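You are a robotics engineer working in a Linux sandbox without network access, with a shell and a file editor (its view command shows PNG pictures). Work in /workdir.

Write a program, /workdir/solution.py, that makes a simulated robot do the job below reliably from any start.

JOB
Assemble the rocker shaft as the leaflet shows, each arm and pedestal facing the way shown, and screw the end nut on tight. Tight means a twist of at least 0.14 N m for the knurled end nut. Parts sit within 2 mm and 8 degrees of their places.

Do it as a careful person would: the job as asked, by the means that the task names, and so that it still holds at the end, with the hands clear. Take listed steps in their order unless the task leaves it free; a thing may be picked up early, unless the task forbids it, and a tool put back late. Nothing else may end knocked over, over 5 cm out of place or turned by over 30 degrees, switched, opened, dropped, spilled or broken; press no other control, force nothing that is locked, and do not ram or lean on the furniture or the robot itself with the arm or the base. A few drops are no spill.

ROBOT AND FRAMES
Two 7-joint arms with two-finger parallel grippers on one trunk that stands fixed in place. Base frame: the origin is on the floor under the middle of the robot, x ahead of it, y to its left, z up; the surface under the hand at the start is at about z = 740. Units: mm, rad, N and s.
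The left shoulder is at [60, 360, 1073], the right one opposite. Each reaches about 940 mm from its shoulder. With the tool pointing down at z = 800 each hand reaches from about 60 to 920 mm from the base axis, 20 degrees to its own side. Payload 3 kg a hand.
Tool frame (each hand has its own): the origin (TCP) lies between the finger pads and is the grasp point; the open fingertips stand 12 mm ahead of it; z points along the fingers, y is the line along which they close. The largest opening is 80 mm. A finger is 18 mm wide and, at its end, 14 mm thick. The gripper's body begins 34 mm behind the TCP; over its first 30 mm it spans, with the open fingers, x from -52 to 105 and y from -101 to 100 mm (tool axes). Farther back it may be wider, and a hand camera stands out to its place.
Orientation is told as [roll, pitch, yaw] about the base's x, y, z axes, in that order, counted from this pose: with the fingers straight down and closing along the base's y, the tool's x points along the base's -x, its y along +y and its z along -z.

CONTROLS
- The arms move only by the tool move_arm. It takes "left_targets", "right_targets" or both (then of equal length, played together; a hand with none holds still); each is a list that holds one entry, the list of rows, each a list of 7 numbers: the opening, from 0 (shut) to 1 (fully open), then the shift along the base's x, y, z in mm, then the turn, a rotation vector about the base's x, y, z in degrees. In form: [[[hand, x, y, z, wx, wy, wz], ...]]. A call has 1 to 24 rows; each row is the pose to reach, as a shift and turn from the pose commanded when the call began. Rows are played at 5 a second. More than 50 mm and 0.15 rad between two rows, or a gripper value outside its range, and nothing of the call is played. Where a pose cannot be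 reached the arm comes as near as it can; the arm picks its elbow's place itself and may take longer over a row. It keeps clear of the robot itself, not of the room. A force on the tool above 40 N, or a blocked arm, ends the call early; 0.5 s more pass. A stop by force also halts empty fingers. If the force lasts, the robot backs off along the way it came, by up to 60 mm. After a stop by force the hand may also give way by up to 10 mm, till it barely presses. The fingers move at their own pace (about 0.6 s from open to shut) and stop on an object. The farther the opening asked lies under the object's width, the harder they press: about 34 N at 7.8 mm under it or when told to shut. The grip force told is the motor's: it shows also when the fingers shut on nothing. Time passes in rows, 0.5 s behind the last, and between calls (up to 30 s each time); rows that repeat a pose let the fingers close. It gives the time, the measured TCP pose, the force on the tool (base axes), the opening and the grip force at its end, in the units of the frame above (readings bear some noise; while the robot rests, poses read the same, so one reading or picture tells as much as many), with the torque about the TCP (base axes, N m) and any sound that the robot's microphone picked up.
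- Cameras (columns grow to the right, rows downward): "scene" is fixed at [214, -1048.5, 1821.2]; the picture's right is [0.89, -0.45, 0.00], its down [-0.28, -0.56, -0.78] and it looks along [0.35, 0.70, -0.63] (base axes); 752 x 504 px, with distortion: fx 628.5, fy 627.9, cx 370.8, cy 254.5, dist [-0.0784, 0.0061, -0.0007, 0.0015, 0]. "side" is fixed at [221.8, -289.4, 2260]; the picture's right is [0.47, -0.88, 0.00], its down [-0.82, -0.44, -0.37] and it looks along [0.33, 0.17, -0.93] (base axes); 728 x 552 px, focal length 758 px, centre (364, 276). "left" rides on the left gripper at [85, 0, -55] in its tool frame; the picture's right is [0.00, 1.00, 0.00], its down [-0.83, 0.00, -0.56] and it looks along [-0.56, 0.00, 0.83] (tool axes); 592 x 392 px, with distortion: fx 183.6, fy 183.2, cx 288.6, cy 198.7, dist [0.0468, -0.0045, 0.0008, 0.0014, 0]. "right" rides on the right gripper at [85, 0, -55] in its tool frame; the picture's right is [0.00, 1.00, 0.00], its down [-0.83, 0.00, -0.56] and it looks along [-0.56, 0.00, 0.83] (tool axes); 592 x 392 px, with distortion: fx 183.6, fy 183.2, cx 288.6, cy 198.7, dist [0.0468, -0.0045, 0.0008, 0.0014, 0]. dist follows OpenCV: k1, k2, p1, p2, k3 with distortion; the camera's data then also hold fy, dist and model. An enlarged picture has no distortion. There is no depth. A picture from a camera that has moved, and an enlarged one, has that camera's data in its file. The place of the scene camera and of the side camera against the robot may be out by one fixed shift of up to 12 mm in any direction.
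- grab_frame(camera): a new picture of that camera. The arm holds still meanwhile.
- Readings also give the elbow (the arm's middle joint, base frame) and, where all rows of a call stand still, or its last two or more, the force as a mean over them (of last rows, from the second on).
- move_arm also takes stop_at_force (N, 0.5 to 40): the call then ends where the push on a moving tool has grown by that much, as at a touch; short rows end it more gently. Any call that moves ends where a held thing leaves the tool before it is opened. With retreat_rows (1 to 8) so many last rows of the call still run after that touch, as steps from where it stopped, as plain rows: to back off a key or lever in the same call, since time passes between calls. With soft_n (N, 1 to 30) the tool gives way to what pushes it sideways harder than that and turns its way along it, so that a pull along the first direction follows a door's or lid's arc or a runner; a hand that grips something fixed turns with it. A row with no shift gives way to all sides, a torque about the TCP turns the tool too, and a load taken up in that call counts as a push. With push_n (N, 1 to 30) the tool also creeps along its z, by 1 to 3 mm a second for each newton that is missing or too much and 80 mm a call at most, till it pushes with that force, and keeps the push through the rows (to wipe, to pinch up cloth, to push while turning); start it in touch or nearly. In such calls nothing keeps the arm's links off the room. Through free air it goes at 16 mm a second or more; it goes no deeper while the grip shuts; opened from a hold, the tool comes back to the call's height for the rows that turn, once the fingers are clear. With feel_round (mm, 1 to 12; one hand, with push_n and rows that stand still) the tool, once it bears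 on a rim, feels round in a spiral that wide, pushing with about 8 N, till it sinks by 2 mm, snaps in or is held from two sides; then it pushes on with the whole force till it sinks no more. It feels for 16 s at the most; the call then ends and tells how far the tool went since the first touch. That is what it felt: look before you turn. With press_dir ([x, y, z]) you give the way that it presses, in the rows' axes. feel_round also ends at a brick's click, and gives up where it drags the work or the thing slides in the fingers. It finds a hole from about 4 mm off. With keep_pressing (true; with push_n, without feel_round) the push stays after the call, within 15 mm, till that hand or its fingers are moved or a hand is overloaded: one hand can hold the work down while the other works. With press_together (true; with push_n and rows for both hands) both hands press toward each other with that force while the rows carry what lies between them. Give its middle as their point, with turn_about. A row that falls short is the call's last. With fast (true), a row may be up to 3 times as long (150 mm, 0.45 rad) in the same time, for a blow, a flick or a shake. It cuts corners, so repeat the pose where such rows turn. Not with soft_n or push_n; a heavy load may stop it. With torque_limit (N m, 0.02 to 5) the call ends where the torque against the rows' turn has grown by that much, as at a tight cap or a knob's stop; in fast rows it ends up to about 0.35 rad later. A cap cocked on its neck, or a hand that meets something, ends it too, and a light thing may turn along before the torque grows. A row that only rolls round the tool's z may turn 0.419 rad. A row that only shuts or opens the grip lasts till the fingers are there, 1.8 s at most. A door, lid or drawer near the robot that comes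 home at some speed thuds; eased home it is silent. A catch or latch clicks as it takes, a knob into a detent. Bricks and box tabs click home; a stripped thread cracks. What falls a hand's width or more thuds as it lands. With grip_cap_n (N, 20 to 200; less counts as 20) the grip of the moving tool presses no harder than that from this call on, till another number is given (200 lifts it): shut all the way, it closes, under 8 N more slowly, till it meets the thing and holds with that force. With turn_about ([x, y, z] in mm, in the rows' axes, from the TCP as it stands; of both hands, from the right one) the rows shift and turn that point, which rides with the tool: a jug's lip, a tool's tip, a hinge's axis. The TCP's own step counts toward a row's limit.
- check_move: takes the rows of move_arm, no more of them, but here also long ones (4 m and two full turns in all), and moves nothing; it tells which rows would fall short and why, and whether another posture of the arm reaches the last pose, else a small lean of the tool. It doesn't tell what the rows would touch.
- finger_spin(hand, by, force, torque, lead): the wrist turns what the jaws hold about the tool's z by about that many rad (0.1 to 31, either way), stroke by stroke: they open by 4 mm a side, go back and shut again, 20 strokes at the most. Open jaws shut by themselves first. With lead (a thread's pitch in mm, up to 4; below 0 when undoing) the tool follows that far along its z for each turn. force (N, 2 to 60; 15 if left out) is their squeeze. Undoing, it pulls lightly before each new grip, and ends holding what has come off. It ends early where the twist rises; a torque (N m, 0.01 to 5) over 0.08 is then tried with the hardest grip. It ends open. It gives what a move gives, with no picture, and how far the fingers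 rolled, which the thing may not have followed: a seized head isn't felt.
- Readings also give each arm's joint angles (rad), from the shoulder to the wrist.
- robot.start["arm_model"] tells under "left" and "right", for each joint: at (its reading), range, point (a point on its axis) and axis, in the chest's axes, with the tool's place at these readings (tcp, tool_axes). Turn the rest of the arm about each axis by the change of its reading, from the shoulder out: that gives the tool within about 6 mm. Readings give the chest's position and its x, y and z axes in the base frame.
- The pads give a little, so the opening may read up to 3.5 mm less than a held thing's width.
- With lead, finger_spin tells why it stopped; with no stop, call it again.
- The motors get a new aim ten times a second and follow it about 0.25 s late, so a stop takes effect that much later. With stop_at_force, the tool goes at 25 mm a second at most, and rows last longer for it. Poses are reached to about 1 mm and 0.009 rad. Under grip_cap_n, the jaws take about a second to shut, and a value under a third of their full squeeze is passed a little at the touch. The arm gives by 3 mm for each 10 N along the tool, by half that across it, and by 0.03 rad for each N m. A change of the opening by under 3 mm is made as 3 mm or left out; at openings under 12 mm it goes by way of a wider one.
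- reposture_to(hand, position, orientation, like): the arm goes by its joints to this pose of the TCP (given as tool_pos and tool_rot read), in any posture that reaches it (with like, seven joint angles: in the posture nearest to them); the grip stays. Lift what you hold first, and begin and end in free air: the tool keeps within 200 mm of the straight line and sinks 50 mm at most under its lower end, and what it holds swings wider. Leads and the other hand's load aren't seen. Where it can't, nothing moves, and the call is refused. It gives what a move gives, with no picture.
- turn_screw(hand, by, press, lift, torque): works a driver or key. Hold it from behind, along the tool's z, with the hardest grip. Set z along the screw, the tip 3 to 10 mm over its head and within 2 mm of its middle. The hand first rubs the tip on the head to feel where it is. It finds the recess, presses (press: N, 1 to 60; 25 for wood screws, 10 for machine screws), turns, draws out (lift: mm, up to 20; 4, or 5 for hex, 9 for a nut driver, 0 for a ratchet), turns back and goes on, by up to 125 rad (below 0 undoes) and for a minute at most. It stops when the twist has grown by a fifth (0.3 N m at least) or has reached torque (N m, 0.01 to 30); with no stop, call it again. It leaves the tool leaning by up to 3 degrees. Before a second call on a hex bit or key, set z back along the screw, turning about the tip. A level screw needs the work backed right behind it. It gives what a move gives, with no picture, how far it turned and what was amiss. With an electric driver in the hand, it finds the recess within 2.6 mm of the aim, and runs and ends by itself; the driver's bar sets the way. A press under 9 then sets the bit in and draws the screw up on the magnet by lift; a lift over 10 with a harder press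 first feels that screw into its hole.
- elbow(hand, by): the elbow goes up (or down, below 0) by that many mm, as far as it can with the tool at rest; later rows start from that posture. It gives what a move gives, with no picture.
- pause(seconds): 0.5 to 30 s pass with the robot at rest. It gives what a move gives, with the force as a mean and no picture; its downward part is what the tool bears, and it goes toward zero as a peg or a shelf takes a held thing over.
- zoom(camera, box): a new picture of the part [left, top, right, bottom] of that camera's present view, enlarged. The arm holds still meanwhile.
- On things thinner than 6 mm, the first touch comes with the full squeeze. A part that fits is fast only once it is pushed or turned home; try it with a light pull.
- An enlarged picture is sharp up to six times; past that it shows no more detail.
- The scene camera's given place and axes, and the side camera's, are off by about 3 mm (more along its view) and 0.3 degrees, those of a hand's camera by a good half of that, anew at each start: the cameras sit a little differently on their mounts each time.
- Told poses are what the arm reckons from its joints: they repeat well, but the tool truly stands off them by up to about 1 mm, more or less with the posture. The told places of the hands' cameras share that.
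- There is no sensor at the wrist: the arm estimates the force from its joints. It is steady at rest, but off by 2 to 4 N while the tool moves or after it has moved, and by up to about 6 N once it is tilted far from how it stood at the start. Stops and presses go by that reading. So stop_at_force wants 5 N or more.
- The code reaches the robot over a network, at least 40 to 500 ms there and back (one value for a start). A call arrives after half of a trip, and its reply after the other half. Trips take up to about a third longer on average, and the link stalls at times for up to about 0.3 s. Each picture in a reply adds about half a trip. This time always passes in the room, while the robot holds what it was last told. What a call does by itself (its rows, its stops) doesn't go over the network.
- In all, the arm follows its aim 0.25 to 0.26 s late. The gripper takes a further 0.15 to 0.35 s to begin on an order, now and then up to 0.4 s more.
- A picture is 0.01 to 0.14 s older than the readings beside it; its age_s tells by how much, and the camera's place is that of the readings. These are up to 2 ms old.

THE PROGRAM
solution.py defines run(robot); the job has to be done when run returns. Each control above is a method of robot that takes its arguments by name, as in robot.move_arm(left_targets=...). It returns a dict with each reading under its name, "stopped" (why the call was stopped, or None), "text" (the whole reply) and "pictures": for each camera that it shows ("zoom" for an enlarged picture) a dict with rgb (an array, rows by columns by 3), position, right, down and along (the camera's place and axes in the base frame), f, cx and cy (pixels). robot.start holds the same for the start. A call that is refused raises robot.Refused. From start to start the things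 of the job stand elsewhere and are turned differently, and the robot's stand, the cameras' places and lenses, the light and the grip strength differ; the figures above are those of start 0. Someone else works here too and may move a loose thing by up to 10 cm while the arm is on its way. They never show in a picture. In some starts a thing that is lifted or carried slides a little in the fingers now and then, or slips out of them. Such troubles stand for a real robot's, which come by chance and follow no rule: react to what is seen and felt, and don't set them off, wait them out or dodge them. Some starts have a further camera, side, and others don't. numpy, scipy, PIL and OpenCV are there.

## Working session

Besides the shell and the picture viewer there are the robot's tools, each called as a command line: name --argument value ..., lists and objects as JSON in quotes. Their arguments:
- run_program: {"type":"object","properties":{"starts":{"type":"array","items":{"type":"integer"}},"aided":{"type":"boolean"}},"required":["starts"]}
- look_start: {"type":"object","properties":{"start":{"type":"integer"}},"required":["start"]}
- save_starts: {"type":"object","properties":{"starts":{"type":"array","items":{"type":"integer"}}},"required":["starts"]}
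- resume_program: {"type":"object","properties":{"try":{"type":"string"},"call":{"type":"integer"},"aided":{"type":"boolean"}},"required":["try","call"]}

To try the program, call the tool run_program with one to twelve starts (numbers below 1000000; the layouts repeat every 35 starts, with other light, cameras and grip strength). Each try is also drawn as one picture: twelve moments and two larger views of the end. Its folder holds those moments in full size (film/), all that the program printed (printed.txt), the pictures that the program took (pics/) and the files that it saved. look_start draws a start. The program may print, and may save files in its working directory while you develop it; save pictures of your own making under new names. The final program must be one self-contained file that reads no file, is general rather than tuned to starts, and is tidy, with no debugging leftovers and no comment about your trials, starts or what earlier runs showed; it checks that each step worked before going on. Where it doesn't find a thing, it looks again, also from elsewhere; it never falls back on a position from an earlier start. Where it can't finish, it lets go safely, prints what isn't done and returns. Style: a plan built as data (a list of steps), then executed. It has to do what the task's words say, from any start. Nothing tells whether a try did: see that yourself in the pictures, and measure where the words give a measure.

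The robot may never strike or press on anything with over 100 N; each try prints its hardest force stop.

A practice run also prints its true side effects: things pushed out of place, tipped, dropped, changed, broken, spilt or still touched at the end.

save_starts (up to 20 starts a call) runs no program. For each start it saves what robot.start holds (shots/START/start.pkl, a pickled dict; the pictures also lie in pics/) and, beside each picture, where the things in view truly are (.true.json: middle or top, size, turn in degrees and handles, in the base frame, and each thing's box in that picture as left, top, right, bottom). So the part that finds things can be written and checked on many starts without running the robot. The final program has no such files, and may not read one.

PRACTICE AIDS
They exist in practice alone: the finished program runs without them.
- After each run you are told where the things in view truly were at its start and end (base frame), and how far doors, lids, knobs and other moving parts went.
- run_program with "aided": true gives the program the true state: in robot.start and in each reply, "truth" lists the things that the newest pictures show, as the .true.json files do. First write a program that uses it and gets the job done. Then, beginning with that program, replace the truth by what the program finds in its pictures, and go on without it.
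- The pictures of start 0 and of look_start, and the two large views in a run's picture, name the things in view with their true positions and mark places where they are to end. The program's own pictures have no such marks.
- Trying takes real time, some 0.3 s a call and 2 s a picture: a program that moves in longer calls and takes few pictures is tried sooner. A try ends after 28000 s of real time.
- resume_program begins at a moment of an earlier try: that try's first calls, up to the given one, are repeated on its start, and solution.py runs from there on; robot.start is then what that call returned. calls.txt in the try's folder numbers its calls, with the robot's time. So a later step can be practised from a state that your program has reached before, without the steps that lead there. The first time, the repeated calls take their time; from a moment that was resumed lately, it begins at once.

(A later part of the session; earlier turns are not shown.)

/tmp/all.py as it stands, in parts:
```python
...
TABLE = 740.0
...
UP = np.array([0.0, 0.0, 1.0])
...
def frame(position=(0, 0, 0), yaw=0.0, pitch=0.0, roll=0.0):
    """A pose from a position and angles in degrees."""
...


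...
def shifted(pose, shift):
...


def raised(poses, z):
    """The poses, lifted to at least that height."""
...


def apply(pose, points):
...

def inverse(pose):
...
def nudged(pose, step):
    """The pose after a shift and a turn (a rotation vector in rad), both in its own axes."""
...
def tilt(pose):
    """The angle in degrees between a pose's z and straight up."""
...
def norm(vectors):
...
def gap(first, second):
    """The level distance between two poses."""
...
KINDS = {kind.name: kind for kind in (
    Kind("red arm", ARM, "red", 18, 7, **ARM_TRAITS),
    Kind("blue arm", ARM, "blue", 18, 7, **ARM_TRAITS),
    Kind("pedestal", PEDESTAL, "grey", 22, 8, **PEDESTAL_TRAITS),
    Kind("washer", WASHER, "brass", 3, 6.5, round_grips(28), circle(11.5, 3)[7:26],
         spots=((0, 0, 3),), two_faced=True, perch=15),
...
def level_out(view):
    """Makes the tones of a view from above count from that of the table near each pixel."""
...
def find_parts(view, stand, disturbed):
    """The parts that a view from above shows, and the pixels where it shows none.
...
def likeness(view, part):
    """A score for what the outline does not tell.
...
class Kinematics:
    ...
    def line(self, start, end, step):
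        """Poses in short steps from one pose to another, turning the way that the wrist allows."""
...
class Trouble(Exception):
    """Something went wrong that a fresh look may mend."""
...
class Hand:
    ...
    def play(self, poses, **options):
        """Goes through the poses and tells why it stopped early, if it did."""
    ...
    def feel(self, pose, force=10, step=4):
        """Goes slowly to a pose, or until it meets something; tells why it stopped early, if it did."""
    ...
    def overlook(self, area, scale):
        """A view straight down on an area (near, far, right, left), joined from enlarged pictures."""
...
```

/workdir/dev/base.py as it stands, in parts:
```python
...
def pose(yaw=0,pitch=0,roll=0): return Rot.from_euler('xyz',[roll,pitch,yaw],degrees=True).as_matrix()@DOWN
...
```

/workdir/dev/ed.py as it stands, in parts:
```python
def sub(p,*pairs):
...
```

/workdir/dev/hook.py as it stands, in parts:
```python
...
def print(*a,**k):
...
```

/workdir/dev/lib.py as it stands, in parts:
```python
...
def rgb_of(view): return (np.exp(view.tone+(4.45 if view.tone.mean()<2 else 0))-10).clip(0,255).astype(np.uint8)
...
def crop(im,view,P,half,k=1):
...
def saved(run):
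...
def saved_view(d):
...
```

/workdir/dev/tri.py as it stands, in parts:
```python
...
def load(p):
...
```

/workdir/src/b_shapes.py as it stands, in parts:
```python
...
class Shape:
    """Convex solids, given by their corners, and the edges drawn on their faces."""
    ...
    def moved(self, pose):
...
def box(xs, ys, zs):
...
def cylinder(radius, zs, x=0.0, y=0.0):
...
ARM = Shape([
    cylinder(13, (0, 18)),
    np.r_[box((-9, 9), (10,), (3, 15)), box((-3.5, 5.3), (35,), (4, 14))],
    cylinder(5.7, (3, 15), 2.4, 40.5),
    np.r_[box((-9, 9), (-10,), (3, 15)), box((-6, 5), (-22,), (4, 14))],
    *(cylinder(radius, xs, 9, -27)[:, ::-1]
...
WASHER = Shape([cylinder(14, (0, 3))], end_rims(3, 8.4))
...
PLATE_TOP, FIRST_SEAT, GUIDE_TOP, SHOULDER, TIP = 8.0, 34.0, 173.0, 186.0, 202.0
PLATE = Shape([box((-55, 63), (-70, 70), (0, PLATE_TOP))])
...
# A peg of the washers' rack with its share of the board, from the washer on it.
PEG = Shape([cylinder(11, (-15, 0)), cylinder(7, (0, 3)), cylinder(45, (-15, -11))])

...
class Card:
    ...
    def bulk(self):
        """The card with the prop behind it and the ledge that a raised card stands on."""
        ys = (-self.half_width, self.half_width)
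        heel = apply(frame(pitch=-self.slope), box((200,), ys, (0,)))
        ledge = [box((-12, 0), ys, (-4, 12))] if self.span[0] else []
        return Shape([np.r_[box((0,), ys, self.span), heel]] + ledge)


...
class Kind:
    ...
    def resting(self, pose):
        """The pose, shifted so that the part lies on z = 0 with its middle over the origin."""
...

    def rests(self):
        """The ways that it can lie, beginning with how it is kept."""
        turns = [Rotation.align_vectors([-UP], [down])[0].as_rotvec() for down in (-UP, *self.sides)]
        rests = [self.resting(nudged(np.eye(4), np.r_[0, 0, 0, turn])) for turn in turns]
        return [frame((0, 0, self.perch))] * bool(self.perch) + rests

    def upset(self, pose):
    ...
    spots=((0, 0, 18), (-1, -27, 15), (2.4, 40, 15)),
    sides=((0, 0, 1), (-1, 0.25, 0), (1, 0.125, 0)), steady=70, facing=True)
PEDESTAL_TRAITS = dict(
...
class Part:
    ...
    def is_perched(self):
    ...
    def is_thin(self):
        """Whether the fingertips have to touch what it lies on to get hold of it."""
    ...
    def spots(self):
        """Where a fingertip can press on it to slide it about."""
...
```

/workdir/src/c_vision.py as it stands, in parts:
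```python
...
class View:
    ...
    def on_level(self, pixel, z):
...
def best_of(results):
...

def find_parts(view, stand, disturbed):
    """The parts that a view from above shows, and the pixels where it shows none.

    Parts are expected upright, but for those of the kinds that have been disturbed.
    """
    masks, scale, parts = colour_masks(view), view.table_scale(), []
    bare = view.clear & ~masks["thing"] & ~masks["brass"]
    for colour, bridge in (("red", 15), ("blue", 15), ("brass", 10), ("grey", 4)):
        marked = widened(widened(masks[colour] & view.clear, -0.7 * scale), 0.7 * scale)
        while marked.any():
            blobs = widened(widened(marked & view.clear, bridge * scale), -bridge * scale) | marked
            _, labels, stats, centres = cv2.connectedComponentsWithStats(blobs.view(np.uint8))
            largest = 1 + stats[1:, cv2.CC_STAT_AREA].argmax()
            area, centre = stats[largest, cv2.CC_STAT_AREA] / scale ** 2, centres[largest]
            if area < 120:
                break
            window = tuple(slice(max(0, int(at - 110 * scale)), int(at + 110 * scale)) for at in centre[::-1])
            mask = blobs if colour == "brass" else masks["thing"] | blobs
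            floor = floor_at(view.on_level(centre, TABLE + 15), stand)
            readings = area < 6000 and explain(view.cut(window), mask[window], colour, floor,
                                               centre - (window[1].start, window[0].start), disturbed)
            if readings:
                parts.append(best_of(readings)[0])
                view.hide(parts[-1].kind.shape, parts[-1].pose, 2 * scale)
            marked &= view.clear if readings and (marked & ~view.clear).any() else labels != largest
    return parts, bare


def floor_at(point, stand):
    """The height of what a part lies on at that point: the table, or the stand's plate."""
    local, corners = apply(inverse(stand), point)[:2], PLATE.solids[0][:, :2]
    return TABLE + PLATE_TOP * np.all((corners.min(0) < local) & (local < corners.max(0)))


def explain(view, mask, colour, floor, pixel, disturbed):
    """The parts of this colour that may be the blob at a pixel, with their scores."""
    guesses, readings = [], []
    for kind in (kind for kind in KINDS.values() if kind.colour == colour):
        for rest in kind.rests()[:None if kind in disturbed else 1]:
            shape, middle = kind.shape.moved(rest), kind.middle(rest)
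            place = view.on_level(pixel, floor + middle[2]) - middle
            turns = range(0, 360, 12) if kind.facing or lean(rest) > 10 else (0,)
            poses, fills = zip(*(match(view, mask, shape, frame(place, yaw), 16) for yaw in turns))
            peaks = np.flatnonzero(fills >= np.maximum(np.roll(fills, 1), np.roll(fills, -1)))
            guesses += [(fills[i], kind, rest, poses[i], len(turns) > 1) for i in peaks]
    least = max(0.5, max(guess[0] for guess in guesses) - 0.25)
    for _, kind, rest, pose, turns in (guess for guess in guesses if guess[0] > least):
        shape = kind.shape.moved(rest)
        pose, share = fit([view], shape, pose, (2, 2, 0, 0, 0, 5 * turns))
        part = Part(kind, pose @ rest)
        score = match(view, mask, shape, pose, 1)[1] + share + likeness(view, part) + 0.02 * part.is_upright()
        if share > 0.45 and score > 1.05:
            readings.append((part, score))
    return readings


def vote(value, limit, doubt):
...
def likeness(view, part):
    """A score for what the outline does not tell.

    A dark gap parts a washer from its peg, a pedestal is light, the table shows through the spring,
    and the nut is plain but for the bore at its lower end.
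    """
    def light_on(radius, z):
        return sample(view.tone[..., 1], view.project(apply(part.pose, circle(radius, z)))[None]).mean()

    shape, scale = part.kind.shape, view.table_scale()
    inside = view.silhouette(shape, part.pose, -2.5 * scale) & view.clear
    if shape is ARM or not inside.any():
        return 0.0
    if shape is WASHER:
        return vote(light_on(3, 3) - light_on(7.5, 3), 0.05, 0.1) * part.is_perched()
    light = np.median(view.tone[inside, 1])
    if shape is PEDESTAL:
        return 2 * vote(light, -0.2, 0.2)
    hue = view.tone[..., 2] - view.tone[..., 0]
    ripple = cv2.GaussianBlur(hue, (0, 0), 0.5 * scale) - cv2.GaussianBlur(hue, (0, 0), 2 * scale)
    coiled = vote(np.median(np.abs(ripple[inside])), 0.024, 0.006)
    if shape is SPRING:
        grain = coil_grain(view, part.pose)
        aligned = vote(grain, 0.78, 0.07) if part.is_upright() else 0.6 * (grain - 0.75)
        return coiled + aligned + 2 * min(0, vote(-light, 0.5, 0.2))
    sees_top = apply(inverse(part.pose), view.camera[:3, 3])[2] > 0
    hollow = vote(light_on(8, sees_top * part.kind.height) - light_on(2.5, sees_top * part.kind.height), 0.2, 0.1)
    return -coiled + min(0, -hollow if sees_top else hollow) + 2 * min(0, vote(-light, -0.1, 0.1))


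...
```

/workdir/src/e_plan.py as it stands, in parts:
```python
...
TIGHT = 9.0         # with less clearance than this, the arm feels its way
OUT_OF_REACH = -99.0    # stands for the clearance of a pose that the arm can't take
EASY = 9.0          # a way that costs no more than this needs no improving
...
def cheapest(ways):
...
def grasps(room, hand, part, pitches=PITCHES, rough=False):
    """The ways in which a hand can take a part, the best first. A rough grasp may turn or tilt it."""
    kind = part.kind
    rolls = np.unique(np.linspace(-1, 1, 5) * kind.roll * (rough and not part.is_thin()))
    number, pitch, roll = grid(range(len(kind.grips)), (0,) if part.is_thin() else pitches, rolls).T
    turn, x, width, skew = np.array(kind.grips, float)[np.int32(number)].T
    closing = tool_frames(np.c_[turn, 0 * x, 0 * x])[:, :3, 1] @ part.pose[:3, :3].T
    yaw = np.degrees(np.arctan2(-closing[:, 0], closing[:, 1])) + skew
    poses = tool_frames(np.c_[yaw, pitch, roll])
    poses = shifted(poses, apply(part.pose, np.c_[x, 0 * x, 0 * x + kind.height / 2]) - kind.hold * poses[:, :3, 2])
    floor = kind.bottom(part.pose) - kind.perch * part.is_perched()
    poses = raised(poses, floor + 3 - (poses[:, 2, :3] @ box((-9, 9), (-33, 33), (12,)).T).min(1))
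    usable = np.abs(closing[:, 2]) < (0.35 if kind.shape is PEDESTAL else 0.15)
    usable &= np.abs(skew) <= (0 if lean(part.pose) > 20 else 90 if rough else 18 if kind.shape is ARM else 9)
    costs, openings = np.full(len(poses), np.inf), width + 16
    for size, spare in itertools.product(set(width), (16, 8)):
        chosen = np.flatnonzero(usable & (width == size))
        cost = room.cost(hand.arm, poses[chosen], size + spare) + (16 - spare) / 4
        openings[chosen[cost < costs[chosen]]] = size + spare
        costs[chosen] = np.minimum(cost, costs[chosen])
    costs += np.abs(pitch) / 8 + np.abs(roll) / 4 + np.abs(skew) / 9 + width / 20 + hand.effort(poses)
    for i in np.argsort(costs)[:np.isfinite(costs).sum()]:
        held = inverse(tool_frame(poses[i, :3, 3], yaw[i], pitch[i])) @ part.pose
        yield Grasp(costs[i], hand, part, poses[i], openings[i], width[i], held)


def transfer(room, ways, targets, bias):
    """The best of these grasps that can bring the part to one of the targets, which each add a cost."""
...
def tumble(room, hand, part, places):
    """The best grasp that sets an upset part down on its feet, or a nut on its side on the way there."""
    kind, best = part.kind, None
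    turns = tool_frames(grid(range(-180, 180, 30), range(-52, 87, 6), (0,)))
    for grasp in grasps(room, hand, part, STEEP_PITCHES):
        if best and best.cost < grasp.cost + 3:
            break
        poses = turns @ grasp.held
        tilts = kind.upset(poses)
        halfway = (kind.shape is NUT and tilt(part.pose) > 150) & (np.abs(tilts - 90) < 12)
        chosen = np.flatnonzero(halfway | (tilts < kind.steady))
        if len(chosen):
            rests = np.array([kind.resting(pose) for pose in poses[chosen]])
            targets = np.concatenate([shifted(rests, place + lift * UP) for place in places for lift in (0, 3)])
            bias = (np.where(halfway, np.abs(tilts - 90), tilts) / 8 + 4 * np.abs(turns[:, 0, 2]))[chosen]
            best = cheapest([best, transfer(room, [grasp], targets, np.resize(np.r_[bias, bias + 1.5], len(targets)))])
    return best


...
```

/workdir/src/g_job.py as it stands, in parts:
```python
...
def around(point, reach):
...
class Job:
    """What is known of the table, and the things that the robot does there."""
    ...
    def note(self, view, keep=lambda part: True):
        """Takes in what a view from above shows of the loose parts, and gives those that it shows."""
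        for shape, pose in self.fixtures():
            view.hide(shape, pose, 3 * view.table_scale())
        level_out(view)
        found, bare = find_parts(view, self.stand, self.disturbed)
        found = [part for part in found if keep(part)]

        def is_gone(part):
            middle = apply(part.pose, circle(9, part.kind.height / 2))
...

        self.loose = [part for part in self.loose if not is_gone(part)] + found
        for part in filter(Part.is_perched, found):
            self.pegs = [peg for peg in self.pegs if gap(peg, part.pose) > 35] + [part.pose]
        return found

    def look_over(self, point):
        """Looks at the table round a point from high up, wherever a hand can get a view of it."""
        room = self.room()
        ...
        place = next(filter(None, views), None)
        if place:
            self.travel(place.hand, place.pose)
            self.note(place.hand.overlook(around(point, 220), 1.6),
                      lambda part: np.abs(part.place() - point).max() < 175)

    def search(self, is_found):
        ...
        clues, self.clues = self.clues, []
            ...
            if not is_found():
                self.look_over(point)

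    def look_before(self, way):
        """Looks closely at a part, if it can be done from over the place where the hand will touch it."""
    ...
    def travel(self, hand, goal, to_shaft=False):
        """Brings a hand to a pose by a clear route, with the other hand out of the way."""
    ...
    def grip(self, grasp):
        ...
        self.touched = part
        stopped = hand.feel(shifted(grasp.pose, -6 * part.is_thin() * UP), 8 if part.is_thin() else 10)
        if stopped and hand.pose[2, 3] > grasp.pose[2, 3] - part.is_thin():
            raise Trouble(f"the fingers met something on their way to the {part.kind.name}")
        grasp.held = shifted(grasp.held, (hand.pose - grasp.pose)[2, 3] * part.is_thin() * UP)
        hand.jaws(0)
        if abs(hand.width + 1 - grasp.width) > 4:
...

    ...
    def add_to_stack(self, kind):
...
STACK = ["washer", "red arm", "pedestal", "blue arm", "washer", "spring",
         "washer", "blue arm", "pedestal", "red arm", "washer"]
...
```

View /tmp/a.png

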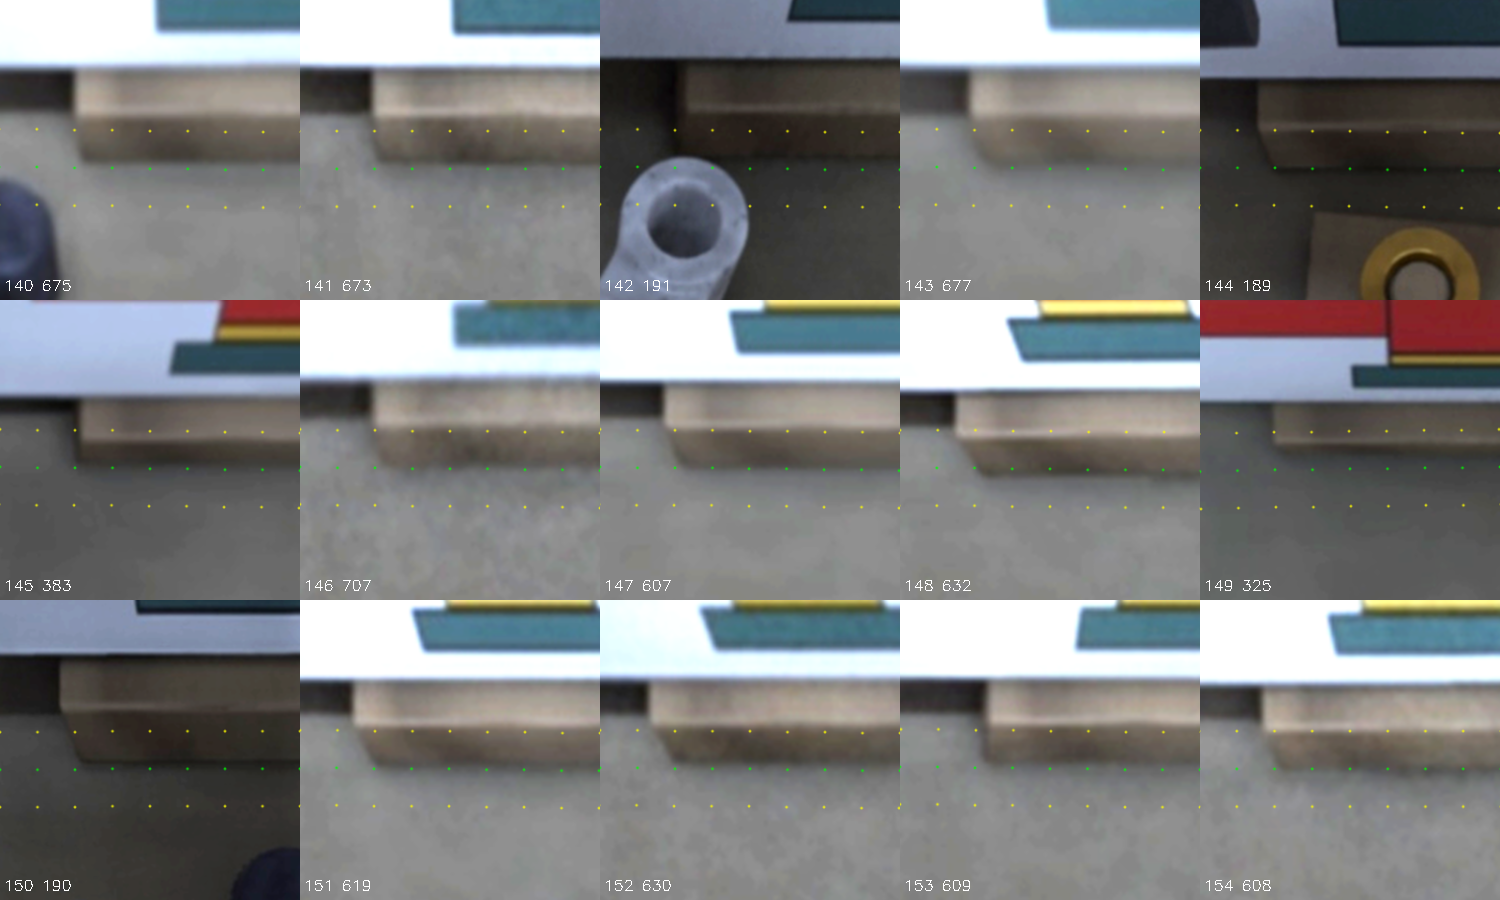

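```bash
cd /workdir; for r in 155 148; do echo == $r; grep -v "reposture_to\|  width\|  load\|  sight\|let go" runs/020_start$r/log.txt | sed 's/err([^)]*)//g' | cut -c1-190 | awk '/slipped/{n=14} n>0{print; n--}' | head -48; done
```

```text
== 155
  50 c54 PRINT thread washer - the washer slipped from the fingers
  50 c54 RECOVER ['(400.4,519.6,1099.7|0,-0,0)', '(762.6,-211.6,799.5|3,-0,-0)']
  64 c59   seat v006_stand washer None
  64 c59 look_over [ 763. -212.  740.]
  68 c68   saw v007_top washer(769.1,-190.5,755.0|0,-0,-0) washer(732.5,-270.2,755.0|-0,0,0) washer(712.3,-209.5,755.0|-0,0,-0) washer(775.9,-228.7,740.0|-0,-0,-0) spring(648.3,-261.8,739.7|
  73 c74   saw v008_top washer(763.2,-232.1,755.0|0,0,0) washer(732.5,-270.3,755.0|-0,0,-0)
  73 c74 TAKE washer right (732.5,-270.3,763.0|-0,0,0) open 44.0 cost 4.9 to (669.7,-79.7,916.0|0,-0,0)
  95 c88    heard: heard: thud
  99 c92   seat v011_stand washer dz 0.4 turn -0 tilt 0
 104 c98   saw v012_top red arm(610.0,50.4,740.0|-64,0,0)
 104 c98 TAKE red arm right (610.0,50.4,756.0|26,0,0) open 42.0 cost 6.5 to (669.3,-79.5,931.0|90,-0,-0)
 128 c112    heard: heard: thud
 134 c116   seat v015_stand red arm dz 0.3 turn -3 tilt 0
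 141 c123   saw v016_top pedestal(565.4,-141.7,740.0|65,0,-0)
 152 c129 PRINT thread pedestal - the pedestal slipped from the fingers
 152 c129 RECOVER ['(400.4,519.6,1099.7|0,-0,0)', '(565.6,-140.8,881.2|65,10,0)']
 164 c134   seat v017_stand pedestal None
 164 c134 look_over [ 566. -141.  740.]
 166 c142   saw v018_top blue arm(488.9,-60.6,740.0|34,-0,0) washer(711.7,-209.9,755.0|0,0,0) pedestal(530.4,-138.3,740.0|-44,-0,-0) spring(648.9,-262.3,739.7|0,0,-0) end nut(463.7,-170.8,74
 183 c152   saw v019_top pedestal(531.1,-137.1,740.0|-44,0,0)
 183 c152 TAKE pedestal left (531.1,-137.1,759.0|-44,0,0) open 44.0 cost 5.1 to (669.8,-80.0,927.0|0,-0,0)
 209 c167    heard: heard: thud
 213 c171   seat v022_stand pedestal dz 0.2 turn 3 tilt 0
 219 c177   saw v023_top blue arm(490.0,-59.8,740.0|34,0,-0)
 219 c177 TAKE blue arm left (490.0,-59.8,756.0|-56,0,0) open 42.0 cost 7.5 to (669.6,-79.3,931.0|-90,0,0)
 244 c192    heard: heard: thud
 250 c196   seat v026_stand blue arm dz 0.1 turn -0 tilt 0
 265 c206   saw v027_top washer(712.4,-209.0,755.0|-0,0,0)
 490 c360 PRINT thread red arm - the red arm slipped from the fingers
 490 c360 RECOVER ['(610.9,-13.4,978.6|-90,10,-0)', '(400.5,-520.5,1100.3|0,0,0)']
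 499 c366   seat v050_stand red arm None
 499 c366 look_over [611. -13. 740.]
 502 c374   saw v051_top red arm(643.6,33.8,758.0|4,-0,-0)UPSET179 end nut(464.0,-171.0,740.0|-0,0,-0)
 511 c381   saw v052_top red arm(644.7,34.7,758.0|4,-0,-0)UPSET179
 511 c381 TAKE red arm left (644.7,34.7,756.0|-86,0,0) open 42.0 cost 5.6 to (480.0,-60.0,756.0|-86,0,0)
 533 c392 look_over [480. -60. 740.]
 539 c401   saw v053_top red arm(478.9,-60.6,758.0|3,-0,-0)UPSET179 end nut(464.1,-170.5,740.0|-0,-0,-0)
 548 c407   saw v054_top red arm(479.7,-60.3,758.0|4,-0,-0)UPSET179
 548 c407 TAKE red arm left (479.8,-61.5,756.4|-86,10,0) open 42.0 cost 6.7 to (480.1,-1.2,756.4|-86,10,0)
 562 c415    stop: move_arm stopped in row 8 (left hand): the force on the tool changed by as much as was asked; the c ('l', [479.7, -1.7, 755.4], [-0.1, 0.3, 0.6])
 568 c418 look_over [480.  -0. 740.]
 574 c427   saw v055_top red arm(478.9,-1.0,758.0|4,-0,-0)UPSET180 end nut(464.5,-170.9,740.0|-0,-0,-0)
== 148
 268 c160 PRINT thread blue arm - the blue arm slipped from the fingers
 268 c160 RECOVER ['(603.2,214.9,977.7|-89,-9,-0)', '(400.3,-519.5,1099.8|-0,0,-0)']
 277 c165   seat v019_stand blue arm None
 277 c165 look_over [603. 215. 740.]
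 282 c174   saw v020_top red arm(485.4,129.2,740.0|-20,0,-0) blue arm(646.9,224.3,758.0|-49,-0,0)UPSET179
 300 c184   saw v021_top blue arm(809.7,42.6,740.0|-79,-0,0)
 300 c184 TAKE blue arm right (806.6,42.0,757.7|11,-26,-0) open 42.0 cost 11.0 to (670.7,116.2,932.7|90,-26,-0)
 339 c205   seat v024_stand blue arm dz -0.0 turn 13 tilt 0
 345 c211   saw v025_top washer(746.2,-49.4,755.0|0,0,-0)
 351 c217   saw v026_top washer(688.2,-114.9,755.0|0,0,-0)
 351 c217 TAKE washer right (688.2,-114.9,763.0|0,0,0) open 44.0 cost 4.9 to (671.2,118.2,916.0|0,-0,-0)
 385 c236   seat v029_stand washer dz 0.8 turn 0 tilt 0
 402 c246   saw v030_top spring(601.9,-72.8,739.7|0,0,-0)
 402 c246 TAKE spring left (601.9,-72.8,759.7|0,0,0) open 39.0 cost 4.8 to (671.1,119.1,928.0|0,-0,-0)
1562 c963 PRINT thread blue arm - the blue arm slipped from the fingers
1562 c963 RECOVER ['(420.0,-66.0,783.0|-79,10,0)', '(400.0,-520.3,1100.1|0,0,0)']
1573 c965 look_over [420. -66. 740.]
1578 c973   saw v087_top blue arm(433.6,-8.4,758.0|-167,0,0)UPSET180 end nut(508.6,-37.2,740.0|0,-0,-0)
1588 c979   saw v088_top blue arm(433.3,-8.6,758.0|-167,-0,0)UPSET180
1588 c979 TAKE blue arm left (433.6,-9.8,756.4|-77,10,0) open 42.0 cost 7.2 to (420.3,-121.2,756.4|-77,10,0)
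1605 c987    stop: move_arm stopped in row 8 (left hand): the force on the tool changed by as much as was asked; the c ('l', [421.1, -121.2, 757.8], [-2.6, 0.8, 1.6])
1611 c990 look_over [ 420. -120.  740.]
1617 c998   saw v089_top blue arm(421.0,-120.3,758.0|-163,0,-0)UPSET180 end nut(508.2,-36.7,740.0|0,-0,0)
1627 c1004   saw v090_top blue arm(420.4,-119.7,758.0|-164,-0,0)UPSET180
1627 c1004 TAKE blue arm left (420.8,-120.9,756.4|-74,10,0) open 42.0 cost 8.7 to (420.3,38.8,756.4|-74,10,0)
1639 c1009    stop: move_arm stopped in row 7 (left hand): the held thing left the tool; the commanded pose is now the  ('l', [421.2, -120.8, 786.0], [-0.9, 1.3, -0.8])
1639 c1009 PRINT thread blue arm - the blue arm slipped from the fingers
1639 c1009 RECOVER ['(421.2,-120.8,786.0|-74,10,0)', '(400.0,-520.3,1100.1|0,0,0)']
1649 c1011 look_over [ 421. -121.  740.]
1654 c1019   saw v091_top blue arm(418.2,-108.8,758.0|-173,0,-0)UPSET179 end nut(507.9,-36.4,740.0|0,-0,0)
1664 c1025   saw v092_top blue arm(418.4,-108.7,758.0|-174,-0,0)UPSET180
1664 c1025 TAKE blue arm left (418.5,-110.0,756.4|-84,10,0) open 42.0 cost 7.3 to (420.1,38.8,756.4|-84,10,0)
1682 c1033    stop: move_arm stopped in row 8 (left hand): the force on the tool changed by as much as was asked; the c ('l', [419.5, 38.6, 756.7], [0.6, 0.3, 1.7])
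1688 c1036 look_over [420.  40. 740.]
1695 c1045   saw v093_top red arm(485.4,129.8,740.0|-20,-0,0) blue arm(419.5,39.7,758.0|-174,0,0)UPSET179 end nut(508.2,-37.8,740.0|0,-0,-0)
1706 c1052   saw v094_top blue arm(418.9,39.8,758.0|-174,-0,0)UPSET179
1706 c1052 TAKE blue arm left (419.1,38.6,756.4|-84,10,0) open 42.0 cost 7.1 to (420.1,-121.2,756.4|-84,10,0)
1724 c1060    stop: move_arm stopped in row 8 (left hand): the force on the tool changed by as much as was asked; the c ('l', [419.7, -121.3, 756.4], [-1.6, 0.2, -1.0])
1730 c1063 look_over [ 420. -120.  740.]
1737 c1072   saw v095_top blue arm(419.4,-120.5,758.0|-174,0,0)UPSET180 end nut(508.1,-36.8,740.0|-0,-0,0)
```

```bash
cd /workdir/dev; cat > t41.py <<'EOF'
from lib import *
import lib
D={d['name'][:4]:d for d in saved('/workdir/runs/020_start155')}
ims=[]
_e=explain
def ex(*a):
    r=_e(*a)
    if a[2]=='brass': print('  ',[(p.pose[:3,3].round(1).tolist(),round(s,2),round(likeness(a[0],p),2)) for p,s in r])
    return r
lib.explain=ex
for n in sys.argv[1:]:
    d=D[n]; v=saved_view(d); level_out(v); print(n,d['camera'][:3,3].round(),[ (t['centre'],t.get('foot_top_z')) for t in d['truth'] if 'washer' in t['name']][:5])
    im=(rgb_of(v)*1.3).clip(0,255).astype(np.uint8)
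    find_parts(v,d['stand'],{KINDS['washer']})
    ims.append(cv2.resize(crop(im,v,(755,-230,745),85),(500,500),interpolation=cv2.INTER_CUBIC))
cv2.imwrite('/tmp/a.png',np.hstack(ims)[...,::-1])
EOF
OMP_NUM_THREADS=1 python3 t41.py v007 v008 v027; grep -o "[a-z ]*rack[^}]*" ../shots/0/pics/*side.true.json | head -3; python3 -c "
import json,glob
f=glob.glob('/workdir/shots/0/pics/*scene*.true.json')[0]
d=json.load(open(f)); T=d['things'] if isinstance(d,dict) else d
print([t['name'] for t in T]); print([t for t in T if 'peg' in t['name'] or 'rack' in t['name'] or 'board' in t['name']])"
```

```text
v007 [ 642. -211. 1057.] [([774.0, -229.0, 747.0], [746.0, 749.0]), ([770.0, -191.0, 756.0], [755.0, 758.0]), ([734.0, -270.0, 756.0], [755.0, 758.0]), ([713.0, -210.0, 756.0], [755.0, 758.0]), ([752.0, -231.0, 749.0], [740.0, 757.0])]
   [([768.9, -190.4, 755.0], np.float64(1.92), np.float32(0.15)), ([775.7, -190.0, 740.0], np.float64(1.56), np.float32(0.0))]
   [([712.2, -209.5, 755.0], np.float64(2.07), np.float32(0.15)), ([715.8, -209.6, 740.0], np.float64(1.63), np.float32(0.0))]
   [([732.6, -270.3, 755.0], np.float64(2.05), np.float32(0.15)), ([737.0, -273.3, 740.0], np.float64(1.73), np.float32(0.0))]
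   [([769.5, -227.5, 755.0], np.float64(1.89), np.float32(0.15)), ([776.1, -229.0, 740.0], np.float64(1.86), np.float32(0.0))]
   []
v008 [ 646. -270.  880.] [([774.0, -229.0, 747.0], [746.0, 749.0]), ([770.0, -191.0, 756.0], [755.0, 758.0]), ([734.0, -270.0, 756.0], [755.0, 758.0]), ([713.0, -210.0, 756.0], [755.0, 758.0]), ([752.0, -231.0, 749.0], [740.0, 757.0])]
   [([763.4, -231.8, 755.0], np.float64(1.69), np.float32(0.14))]
   [([732.3, -270.3, 755.0], np.float64(2.04), np.float32(0.15))]
   [([712.0, -209.8, 755.0], np.float64(2.04), np.float32(0.15))]
   [([768.6, -190.7, 755.0], np.float64(1.76), np.float32(0.15)), ([784.4, -182.2, 740.0], np.float64(1.5), np.float32(0.0))]
v027 [ 643. -159.  880.] [([774.0, -229.0, 747.0], [746.0, 749.0]), ([770.0, -191.0, 756.0], [755.0, 758.0]), ([670.0, -80.0, 775.0], [774.0, 777.0]), ([713.0, -210.0, 756.0], [755.0, 758.0]), ([752.0, -231.0, 749.0], [740.0, 757.0])]
   [([769.0, -189.9, 755.0], np.float64(1.87), np.float32(0.15))]
   [([712.3, -208.9, 755.0], np.float64(2.07), np.float32(0.15))]
   [([763.3, -223.1, 755.0], np.float64(1.68), np.float32(0.15)), ([779.3, -231.3, 740.0], np.float64(1.8), np.float32(0.0))]
['shaft washer', 'red rocker arm', 'shaft pedestal', 'blue rocker arm', 'shaft washer', 'spacer spring', 'shaft washer', 'blue rocker arm', 'shaft pedestal', 'red rocker arm', 'shaft washer', 'knurled end nut']
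[]
```

View /tmp/a.png

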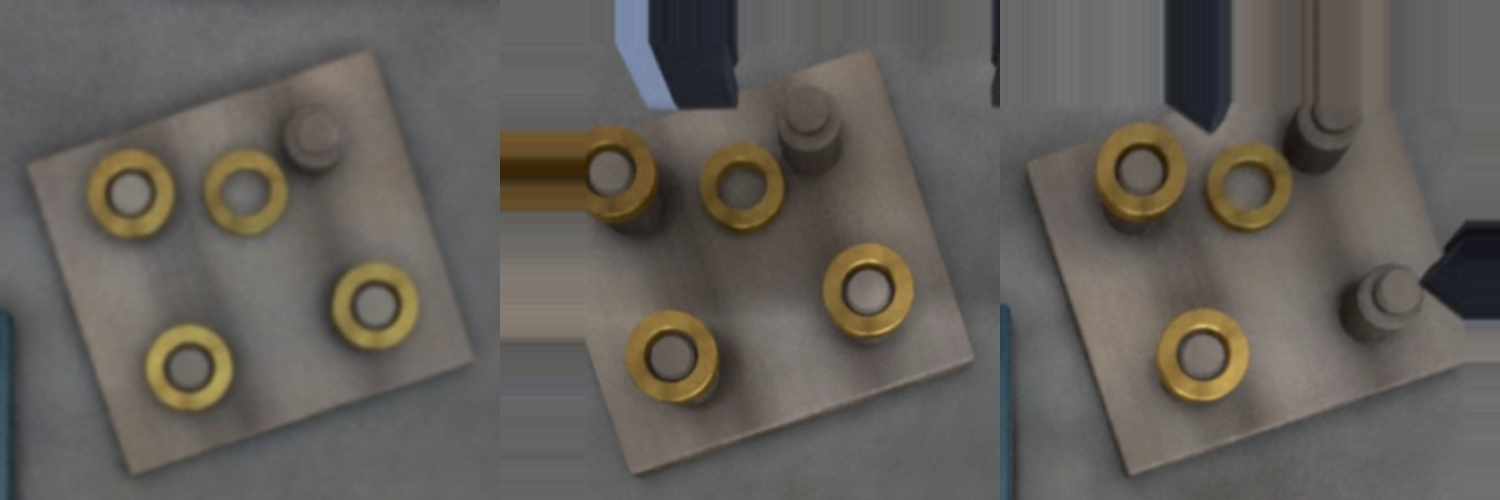

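```bash
cd /workdir/dev; cat ed.py; python3 - <<'EOF'
from ed import sub
sub('/workdir/src/b_shapes.py',
 ('ledge = [box((-12, 0), ys, (-4, 12))]','ledge = [box((-5, 0), ys, (0, 12))]'),
 ('''PEG = Shape([cylinder(11, (-15, 0)), cylinder(7, (0, 3)), cylinder(45, (-15, -11))])''',
  '''BOARD_TOP = 6.0
PEG = Shape([cylinder(11, (-15, 0)), cylinder(7, (0, 3)), cylinder(45, (-15, BOARD_TOP - 15))])'''),
 ('steady=70','steady=78'),
 ('''    def rests(self):
        """The ways that it can lie, beginning with how it is kept."""
        turns = [Rotation.align_vectors([-UP], [down])[0].as_rotvec() for down in (-UP, *self.sides)]
        rests = [self.resting(nudged(np.eye(4), np.r_[0, 0, 0, turn])) for turn in turns]
        return [frame((0, 0, self.perch))] * bool(self.perch) + rests
''','''    def rests(self, floor=0.0):
        """The ways that it can lie on a floor so high above the table, beginning with how it is kept."""
        turns = [Rotation.align_vectors([-UP], [down])[0].as_rotvec() for down in (-UP, *self.sides)]
        rests = [shifted(self.resting(nudged(np.eye(4), np.r_[0, 0, 0, turn])), floor * UP) for turn in turns]
        return [frame((0, 0, self.perch))] * bool(self.perch) + rests
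'''))
sub('/workdir/src/c_vision.py',
 ('def find_parts(view, stand, disturbed):','def find_parts(view, stand, pegs, disturbed):'),
 ('''            floor = floor_at(view.on_level(centre, TABLE + 15), stand)
''','''            floor = floor_at(view.on_level(centre, TABLE + 15), stand, pegs)
'''),
 ('''                parts.append(best_of(readings)[0])
''','''                parts.append(best_of((part, score + 0.2 * is_on_peg(part, pegs)) for part, score in readings)[0])
'''),
 ('''def floor_at(point, stand):
    """The height of what a part lies on at that point: the table, or the stand's plate."""
    local, corners = apply(inverse(stand), point)[:2], PLATE.solids[0][:, :2]
    return TABLE + PLATE_TOP * np.all((corners.min(0) < local) & (local < corners.max(0)))
''','''def floor_at(point, stand, pegs):
    """How high above the table a part lies at that point: on the stand's plate, the rack's board or neither."""
    local, corners = apply(inverse(stand), point)[:2], PLATE.solids[0][:, :2]
    if np.all((corners.min(0) < local) & (local < corners.max(0))):
        return PLATE_TOP
    return BOARD_TOP * bool(pegs and norm((np.mean(pegs, axis=0)[:3, 3] - point)[:2]) < 64)


def is_on_peg(part, pegs):
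    return part.is_perched() and any(gap(part.pose, peg) < 4 for peg in pegs)
'''),
 ('''        for rest in kind.rests()[:None if kind in disturbed else 1]:
            shape, middle = kind.shape.moved(rest), kind.middle(rest)
            place = view.on_level(pixel, floor + middle[2]) - middle
''','''        for rest in kind.rests(floor)[:None if kind in disturbed else 1]:
            shape, middle = kind.shape.moved(rest), kind.middle(rest)
            place = view.on_level(pixel, TABLE + middle[2]) - middle
'''),
 ('''    A dark gap parts a washer from its peg, a pedestal is light, the table shows through the spring,
    and the nut is plain but for the bore at its lower end.
''','''    A pedestal is light, the table shows through the spring, and the nut is plain but for the bore
    at its lower end.
'''),
 ('''    if shape is ARM or not inside.any():
        return 0.0
    if shape is WASHER:
        return vote(light_on(3, 3) - light_on(7.5, 3), 0.05, 0.1) * part.is_perched()
''','''    if part.kind.colour != "grey" or not inside.any():
        return 0.0
'''))
sub('/workdir/src/e_plan.py',
 ('range(-52, 87, 6)','range(-52, 87, 3)'),
 ('tilt(part.pose) > 150','tilt(part.pose) > 110'),
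 ('''            targets = np.concatenate([shifted(rests, place + lift * UP) for place in places for lift in (0, 3)])
            bias = (np.where(halfway, np.abs(tilts - 90), tilts) / 8 + 4 * np.abs(turns[:, 0, 2]))[chosen]
            best = cheapest([best, transfer(room, [grasp], targets, np.resize(np.r_[bias, bias + 1.5], len(targets)))])
''','''            spots = np.array([place + lift * UP for place in places for lift in (0, 3, 6)])
            targets = np.concatenate([shifted(rests, spot) for spot in spots])
            bias = (np.where(halfway, np.abs(tilts - 90), tilts) / 8 + 4 * np.abs(turns[:, 0, 2]))[chosen]
            best = cheapest([best, transfer(room, [grasp], targets, np.ravel(bias + (spots[:, 2:] - TABLE) / 2))])
'''))
sub('/workdir/src/g_job.py',
 ('find_parts(view, self.stand, self.disturbed)','find_parts(view, self.stand, self.pegs, self.disturbed)'),
 ('''        for part in filter(Part.is_perched, found):
            self.pegs = [peg for peg in self.pegs if gap(peg, part.pose) > 35] + [part.pose]
''','''        for part in found:
            if part.is_thin():
                self.pegs = [peg for peg in self.pegs if gap(peg, part.pose) > 20]
            elif part.is_perched() and part.kind not in self.disturbed:
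                self.pegs = [peg for peg in self.pegs if gap(peg, part.pose) > 35] + [part.pose]
'''),
 ('''        """Looks at the table round a point from high up, wherever a hand can get a view of it."""''',
  '''        """Looks at the table round a point from wherever a hand can get a view, and gives the parts there."""'''),
 ('''        if place:
            self.travel(place.hand, place.pose)
            self.note(place.hand.overlook(around(point, 220), 1.6),
                      lambda part: np.abs(part.place() - point).max() < 175)
''','''        if place is None:
            return []
        self.travel(place.hand, place.pose)
        return self.note(place.hand.overlook(around(point, 220), 1.6),
                         lambda part: np.abs(part.place() - point).max() < 175)
'''),
 ('''            self.look_over(point)

    def stand_view''','''            self.fresh = [part for part in self.look_over(point) if norm(part.place() - point) < 10]

    def stand_view'''),
 ('''        stopped = hand.feel(shifted(grasp.pose, -6 * part.is_thin() * UP), 8 if part.is_thin() else 10)
        if stopped and hand.pose[2, 3] > grasp.pose[2, 3] - part.is_thin():
            raise Trouble(f"the fingers met something on their way to the {part.kind.name}")
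        grasp.held = shifted(grasp.held, (hand.pose - grasp.pose)[2, 3] * part.is_thin() * UP)
''','''        if part.is_thin():
            hand.feel(shifted(grasp.pose, -12 * UP), 8)
            grasp.held = shifted(grasp.held, -TIP_GAP * UP)
        else:
            hand.feel(grasp.pose)
        if hand.pose[2, 3] > grasp.pose[2, 3] + 2.5 + 2 * part.is_thin():
            raise Trouble(f"the fingers met something on their way to the {part.kind.name}")
'''))
sub('/workdir/src/e_plan.py',
 ('poses = raised(poses, floor + 3 - (poses','poses = raised(poses, floor + TIP_GAP - (poses'),
 ('''OUT_OF_REACH =''','''TIP_GAP = 3.0       # how far the fingertips stay above what a part lies on
OUT_OF_REACH ='''))
EOF
cat > resume.py <<'EOF'
# dev: go on from a moment of an earlier try; _DONE parts are on the shaft
_fs=find_stand; _J={}
def find_stand(v):
    s=_fs(v); j=_J['job']; j.stand=s; j.stack=[]
    for n in STACK[:_DONE]: j.add_to_stack(KINDS[n])
    return s
_init=Job.__init__
def _i(s,*a):
    _init(s,*a); _J['job']=s; s.disturbed={KINDS[n] for n in _DIST}; s.pegs=[frame((*p,755)) for p in _PEGS]
    for h in s.hands: h.opening=h.width; h.play(h.arm.line(h.pose,raised(h.pose,1000),30))
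Job.__init__=_i
PLAN=[PLAN[0]]+PLAN[2+_DONE:][:_STEPS]
EOF
cat > e12.py <<'EOF'
_DONE=9; _DIST=['red arm','washer']; _STEPS=9; _PEGS=[(791,-251),(770,-191),(734,-270),(713,-210)]
EOF
cat build.py; sed -i "s/find_parts(v,d\['stand'\],/print([p.pose[:3,3].round() for p in find_parts(v,d['stand'],[frame((*p,755)) for p in [(791,-251),(770,-191),(734,-270),(713,-210)]],/; s/{KINDS\['washer'\]})/{KINDS['washer']})[0]])/" t41.py; OMP_NUM_THREADS=1 python3 t41.py v007 v008 v027 | sed 's/np.float..//g'| cut -c1-200;  OMP_NUM_THREADS=1 python3 t22.py 15 | grep "red arm 180\|nut 124"; grep -n "^37[0-9]\|^38[0-2]" ../runs/020_start155/calls.txt | cut -c1-120
```

```text
def sub(p,*pairs):
    p='/workdir/'+p; s=open(p).read()
    for a,b in pairs:
        assert s.count(a)==1,(p,a,s.count(a))
        s=s.replace(a,b)
    open(p,'w').write(s)
import glob,os,sys
fs=sorted(glob.glob('/workdir/src/*.py'))
s='\n'.join(open(f).read().rstrip('\n')+'\n' for f in fs)
for e in sys.argv[1:]: s+='\n\n'+open(e).read()
open('/workdir/solution.py','w').write(s)
v007 [ 642. -211. 1057.] [([774.0, -229.0, 747.0], [746.0, 749.0]), ([770.0, -191.0, 756.0], [755.0, 758.0]), ([734.0, -270.0, 756.0], [755.0, 758.0]), ([713.0, -210.0, 756.0], [755.0, 758.0]), ([752.
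end nut 124 0 l [0, 10, 0] z763 -> [-90, 10, 0] [480.  -2. 763.] upset 124 c6 route 17 0.1s
end nut 124 60 r [60, 10, 0] z763 -> [90, 10, 0] [480.   2. 763.] upset 124 c6 route 6 0.1s
end nut 124 120 l [-60, 10, 0] z763 -> [-90, 10, 0] [480.  -2. 763.] upset 124 c6 route 7 0.1s
end nut 124 180 l [0, 10, 0] z763 -> [-90, 10, 0] [480.  -2. 763.] upset 124 c6 route 17 0.1s
end nut 124 270 l [-90, 10, 0] z763 -> [-90, 10, 0] [480.  -2. 763.] upset 124 c6 route 6 0.1s
red arm 180 0 l [-90, 10, 0] z756 -> [-90, 10, 0] [480.  -1. 756.] upset 180 c7 route 6 0.2s
red arm 180 60 l [-30, 10, 0] z756 -> [-90, 10, 0] [480.  -1. 756.] upset 180 c6 route 11 0.2s
red arm 180 120 l [30, 10, 0] z756 -> [-90, 10, 0] [480.  -1. 756.] upset 180 c6 route 22 0.2s
red arm 180 180 l [-90, 10, 0] z756 -> [-90, 10, 0] [480.  -1. 756.] upset 180 c7 route 6 0.2s
red arm 180 270 l [0, 10, 0] z756 -> [-90, 10, 0] [480.  -1. 756.] upset 180 c6 route 16 0.2s
370:370 501.9 s zoom
371:371 502.0 s zoom
372:372 502.1 s zoom
373:373 502.2 s zoom
374:374 502.2 s zoom
375:375 508.0 s move_arm
376:376 509.0 s reposture_to
377:377 511.0 s move_arm
378:378 511.0 s zoom
379:379 511.1 s zoom
380:380 511.2 s zoom
381:381 511.2 s zoom
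382:382 514.0 s move_armTraceback (most recent call last):
  File "<stdin>", line 2, in <module>
  File "/workdir/dev/ed.py", line 2, in sub
    p='/workdir/'+p; s=open(p).read()
                       ~~~~^^^
FileNotFoundError: [Errno 2] No such file or directory: '/workdir//workdir/src/b_shapes.py'
Traceback (most recent call last):
  File "/workdir/dev/t41.py", line 14, in <module>
    print([p.pose[:3,3].round() for p in find_parts(v,d['stand'],[frame((*p,755)) for p in [(791,-251),(770,-191),(734,-270),(713,-210)]],{KINDS['washer']})[0]])
                                         ~~~~~~~~~~^^^^^^^^^^^^^^^^^^^^^^^^^^^^^^^^^^^^^^^^^^^^^^^^^^^^^^^^^^^^^^^^^^^^^^^^^^^^^^^^^^^^^^^^^^^^^^^^^^^^^^^^^
TypeError: find_parts() takes 3 positional arguments but 4 were given
```

```bash
cd /workdir/dev; sed -i "s#p='/workdir/'+p;#p=__import__('os').path.join('/workdir',p);#" ed.py; ls -t /tmp/bash_jobs.$UID/ | head -3; d=$(ls -td /tmp/bash_jobs.$UID/* | sed -n 2p); ls $d
```

```text
bea64783ee26
a.png
aid.py
b.png
base.py
build.py
cal008.npy
cards.pkl
cards.py
cards2.pkl
e1.py
e10.py
e11.py
e12.py
e2.py
e3.py
e4.py
e5.py
e6.py
e7.py
e8.py
e9.py
ed.py
fake.py
hook.py
lib.py
old_kin.py
resume.py
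sheet.py
sim.py
simpatch.py
stands.py
surv.py
t1.py
t10.py
t11.py
t12.py
t13.py
t14.py
t15.py
t16.py
t17.py
t18.py
t19.py
t2.py
t20.py
t21.py
t22.py
t23.py
t24.py
t25.py
t26.py
t27.py
t28.py
t29.py
t3.py
t30.py
t31.py
t32.py
t33.py
t34.py
t35.py
t36.py
t37.py
t38.py
t39.py
t4.py
t40.py
t41.py
t5.py
t6.py
t7.py
t8.py
t9.py
t_kin.py
top.py
tri.py
truth.py
world.py
```

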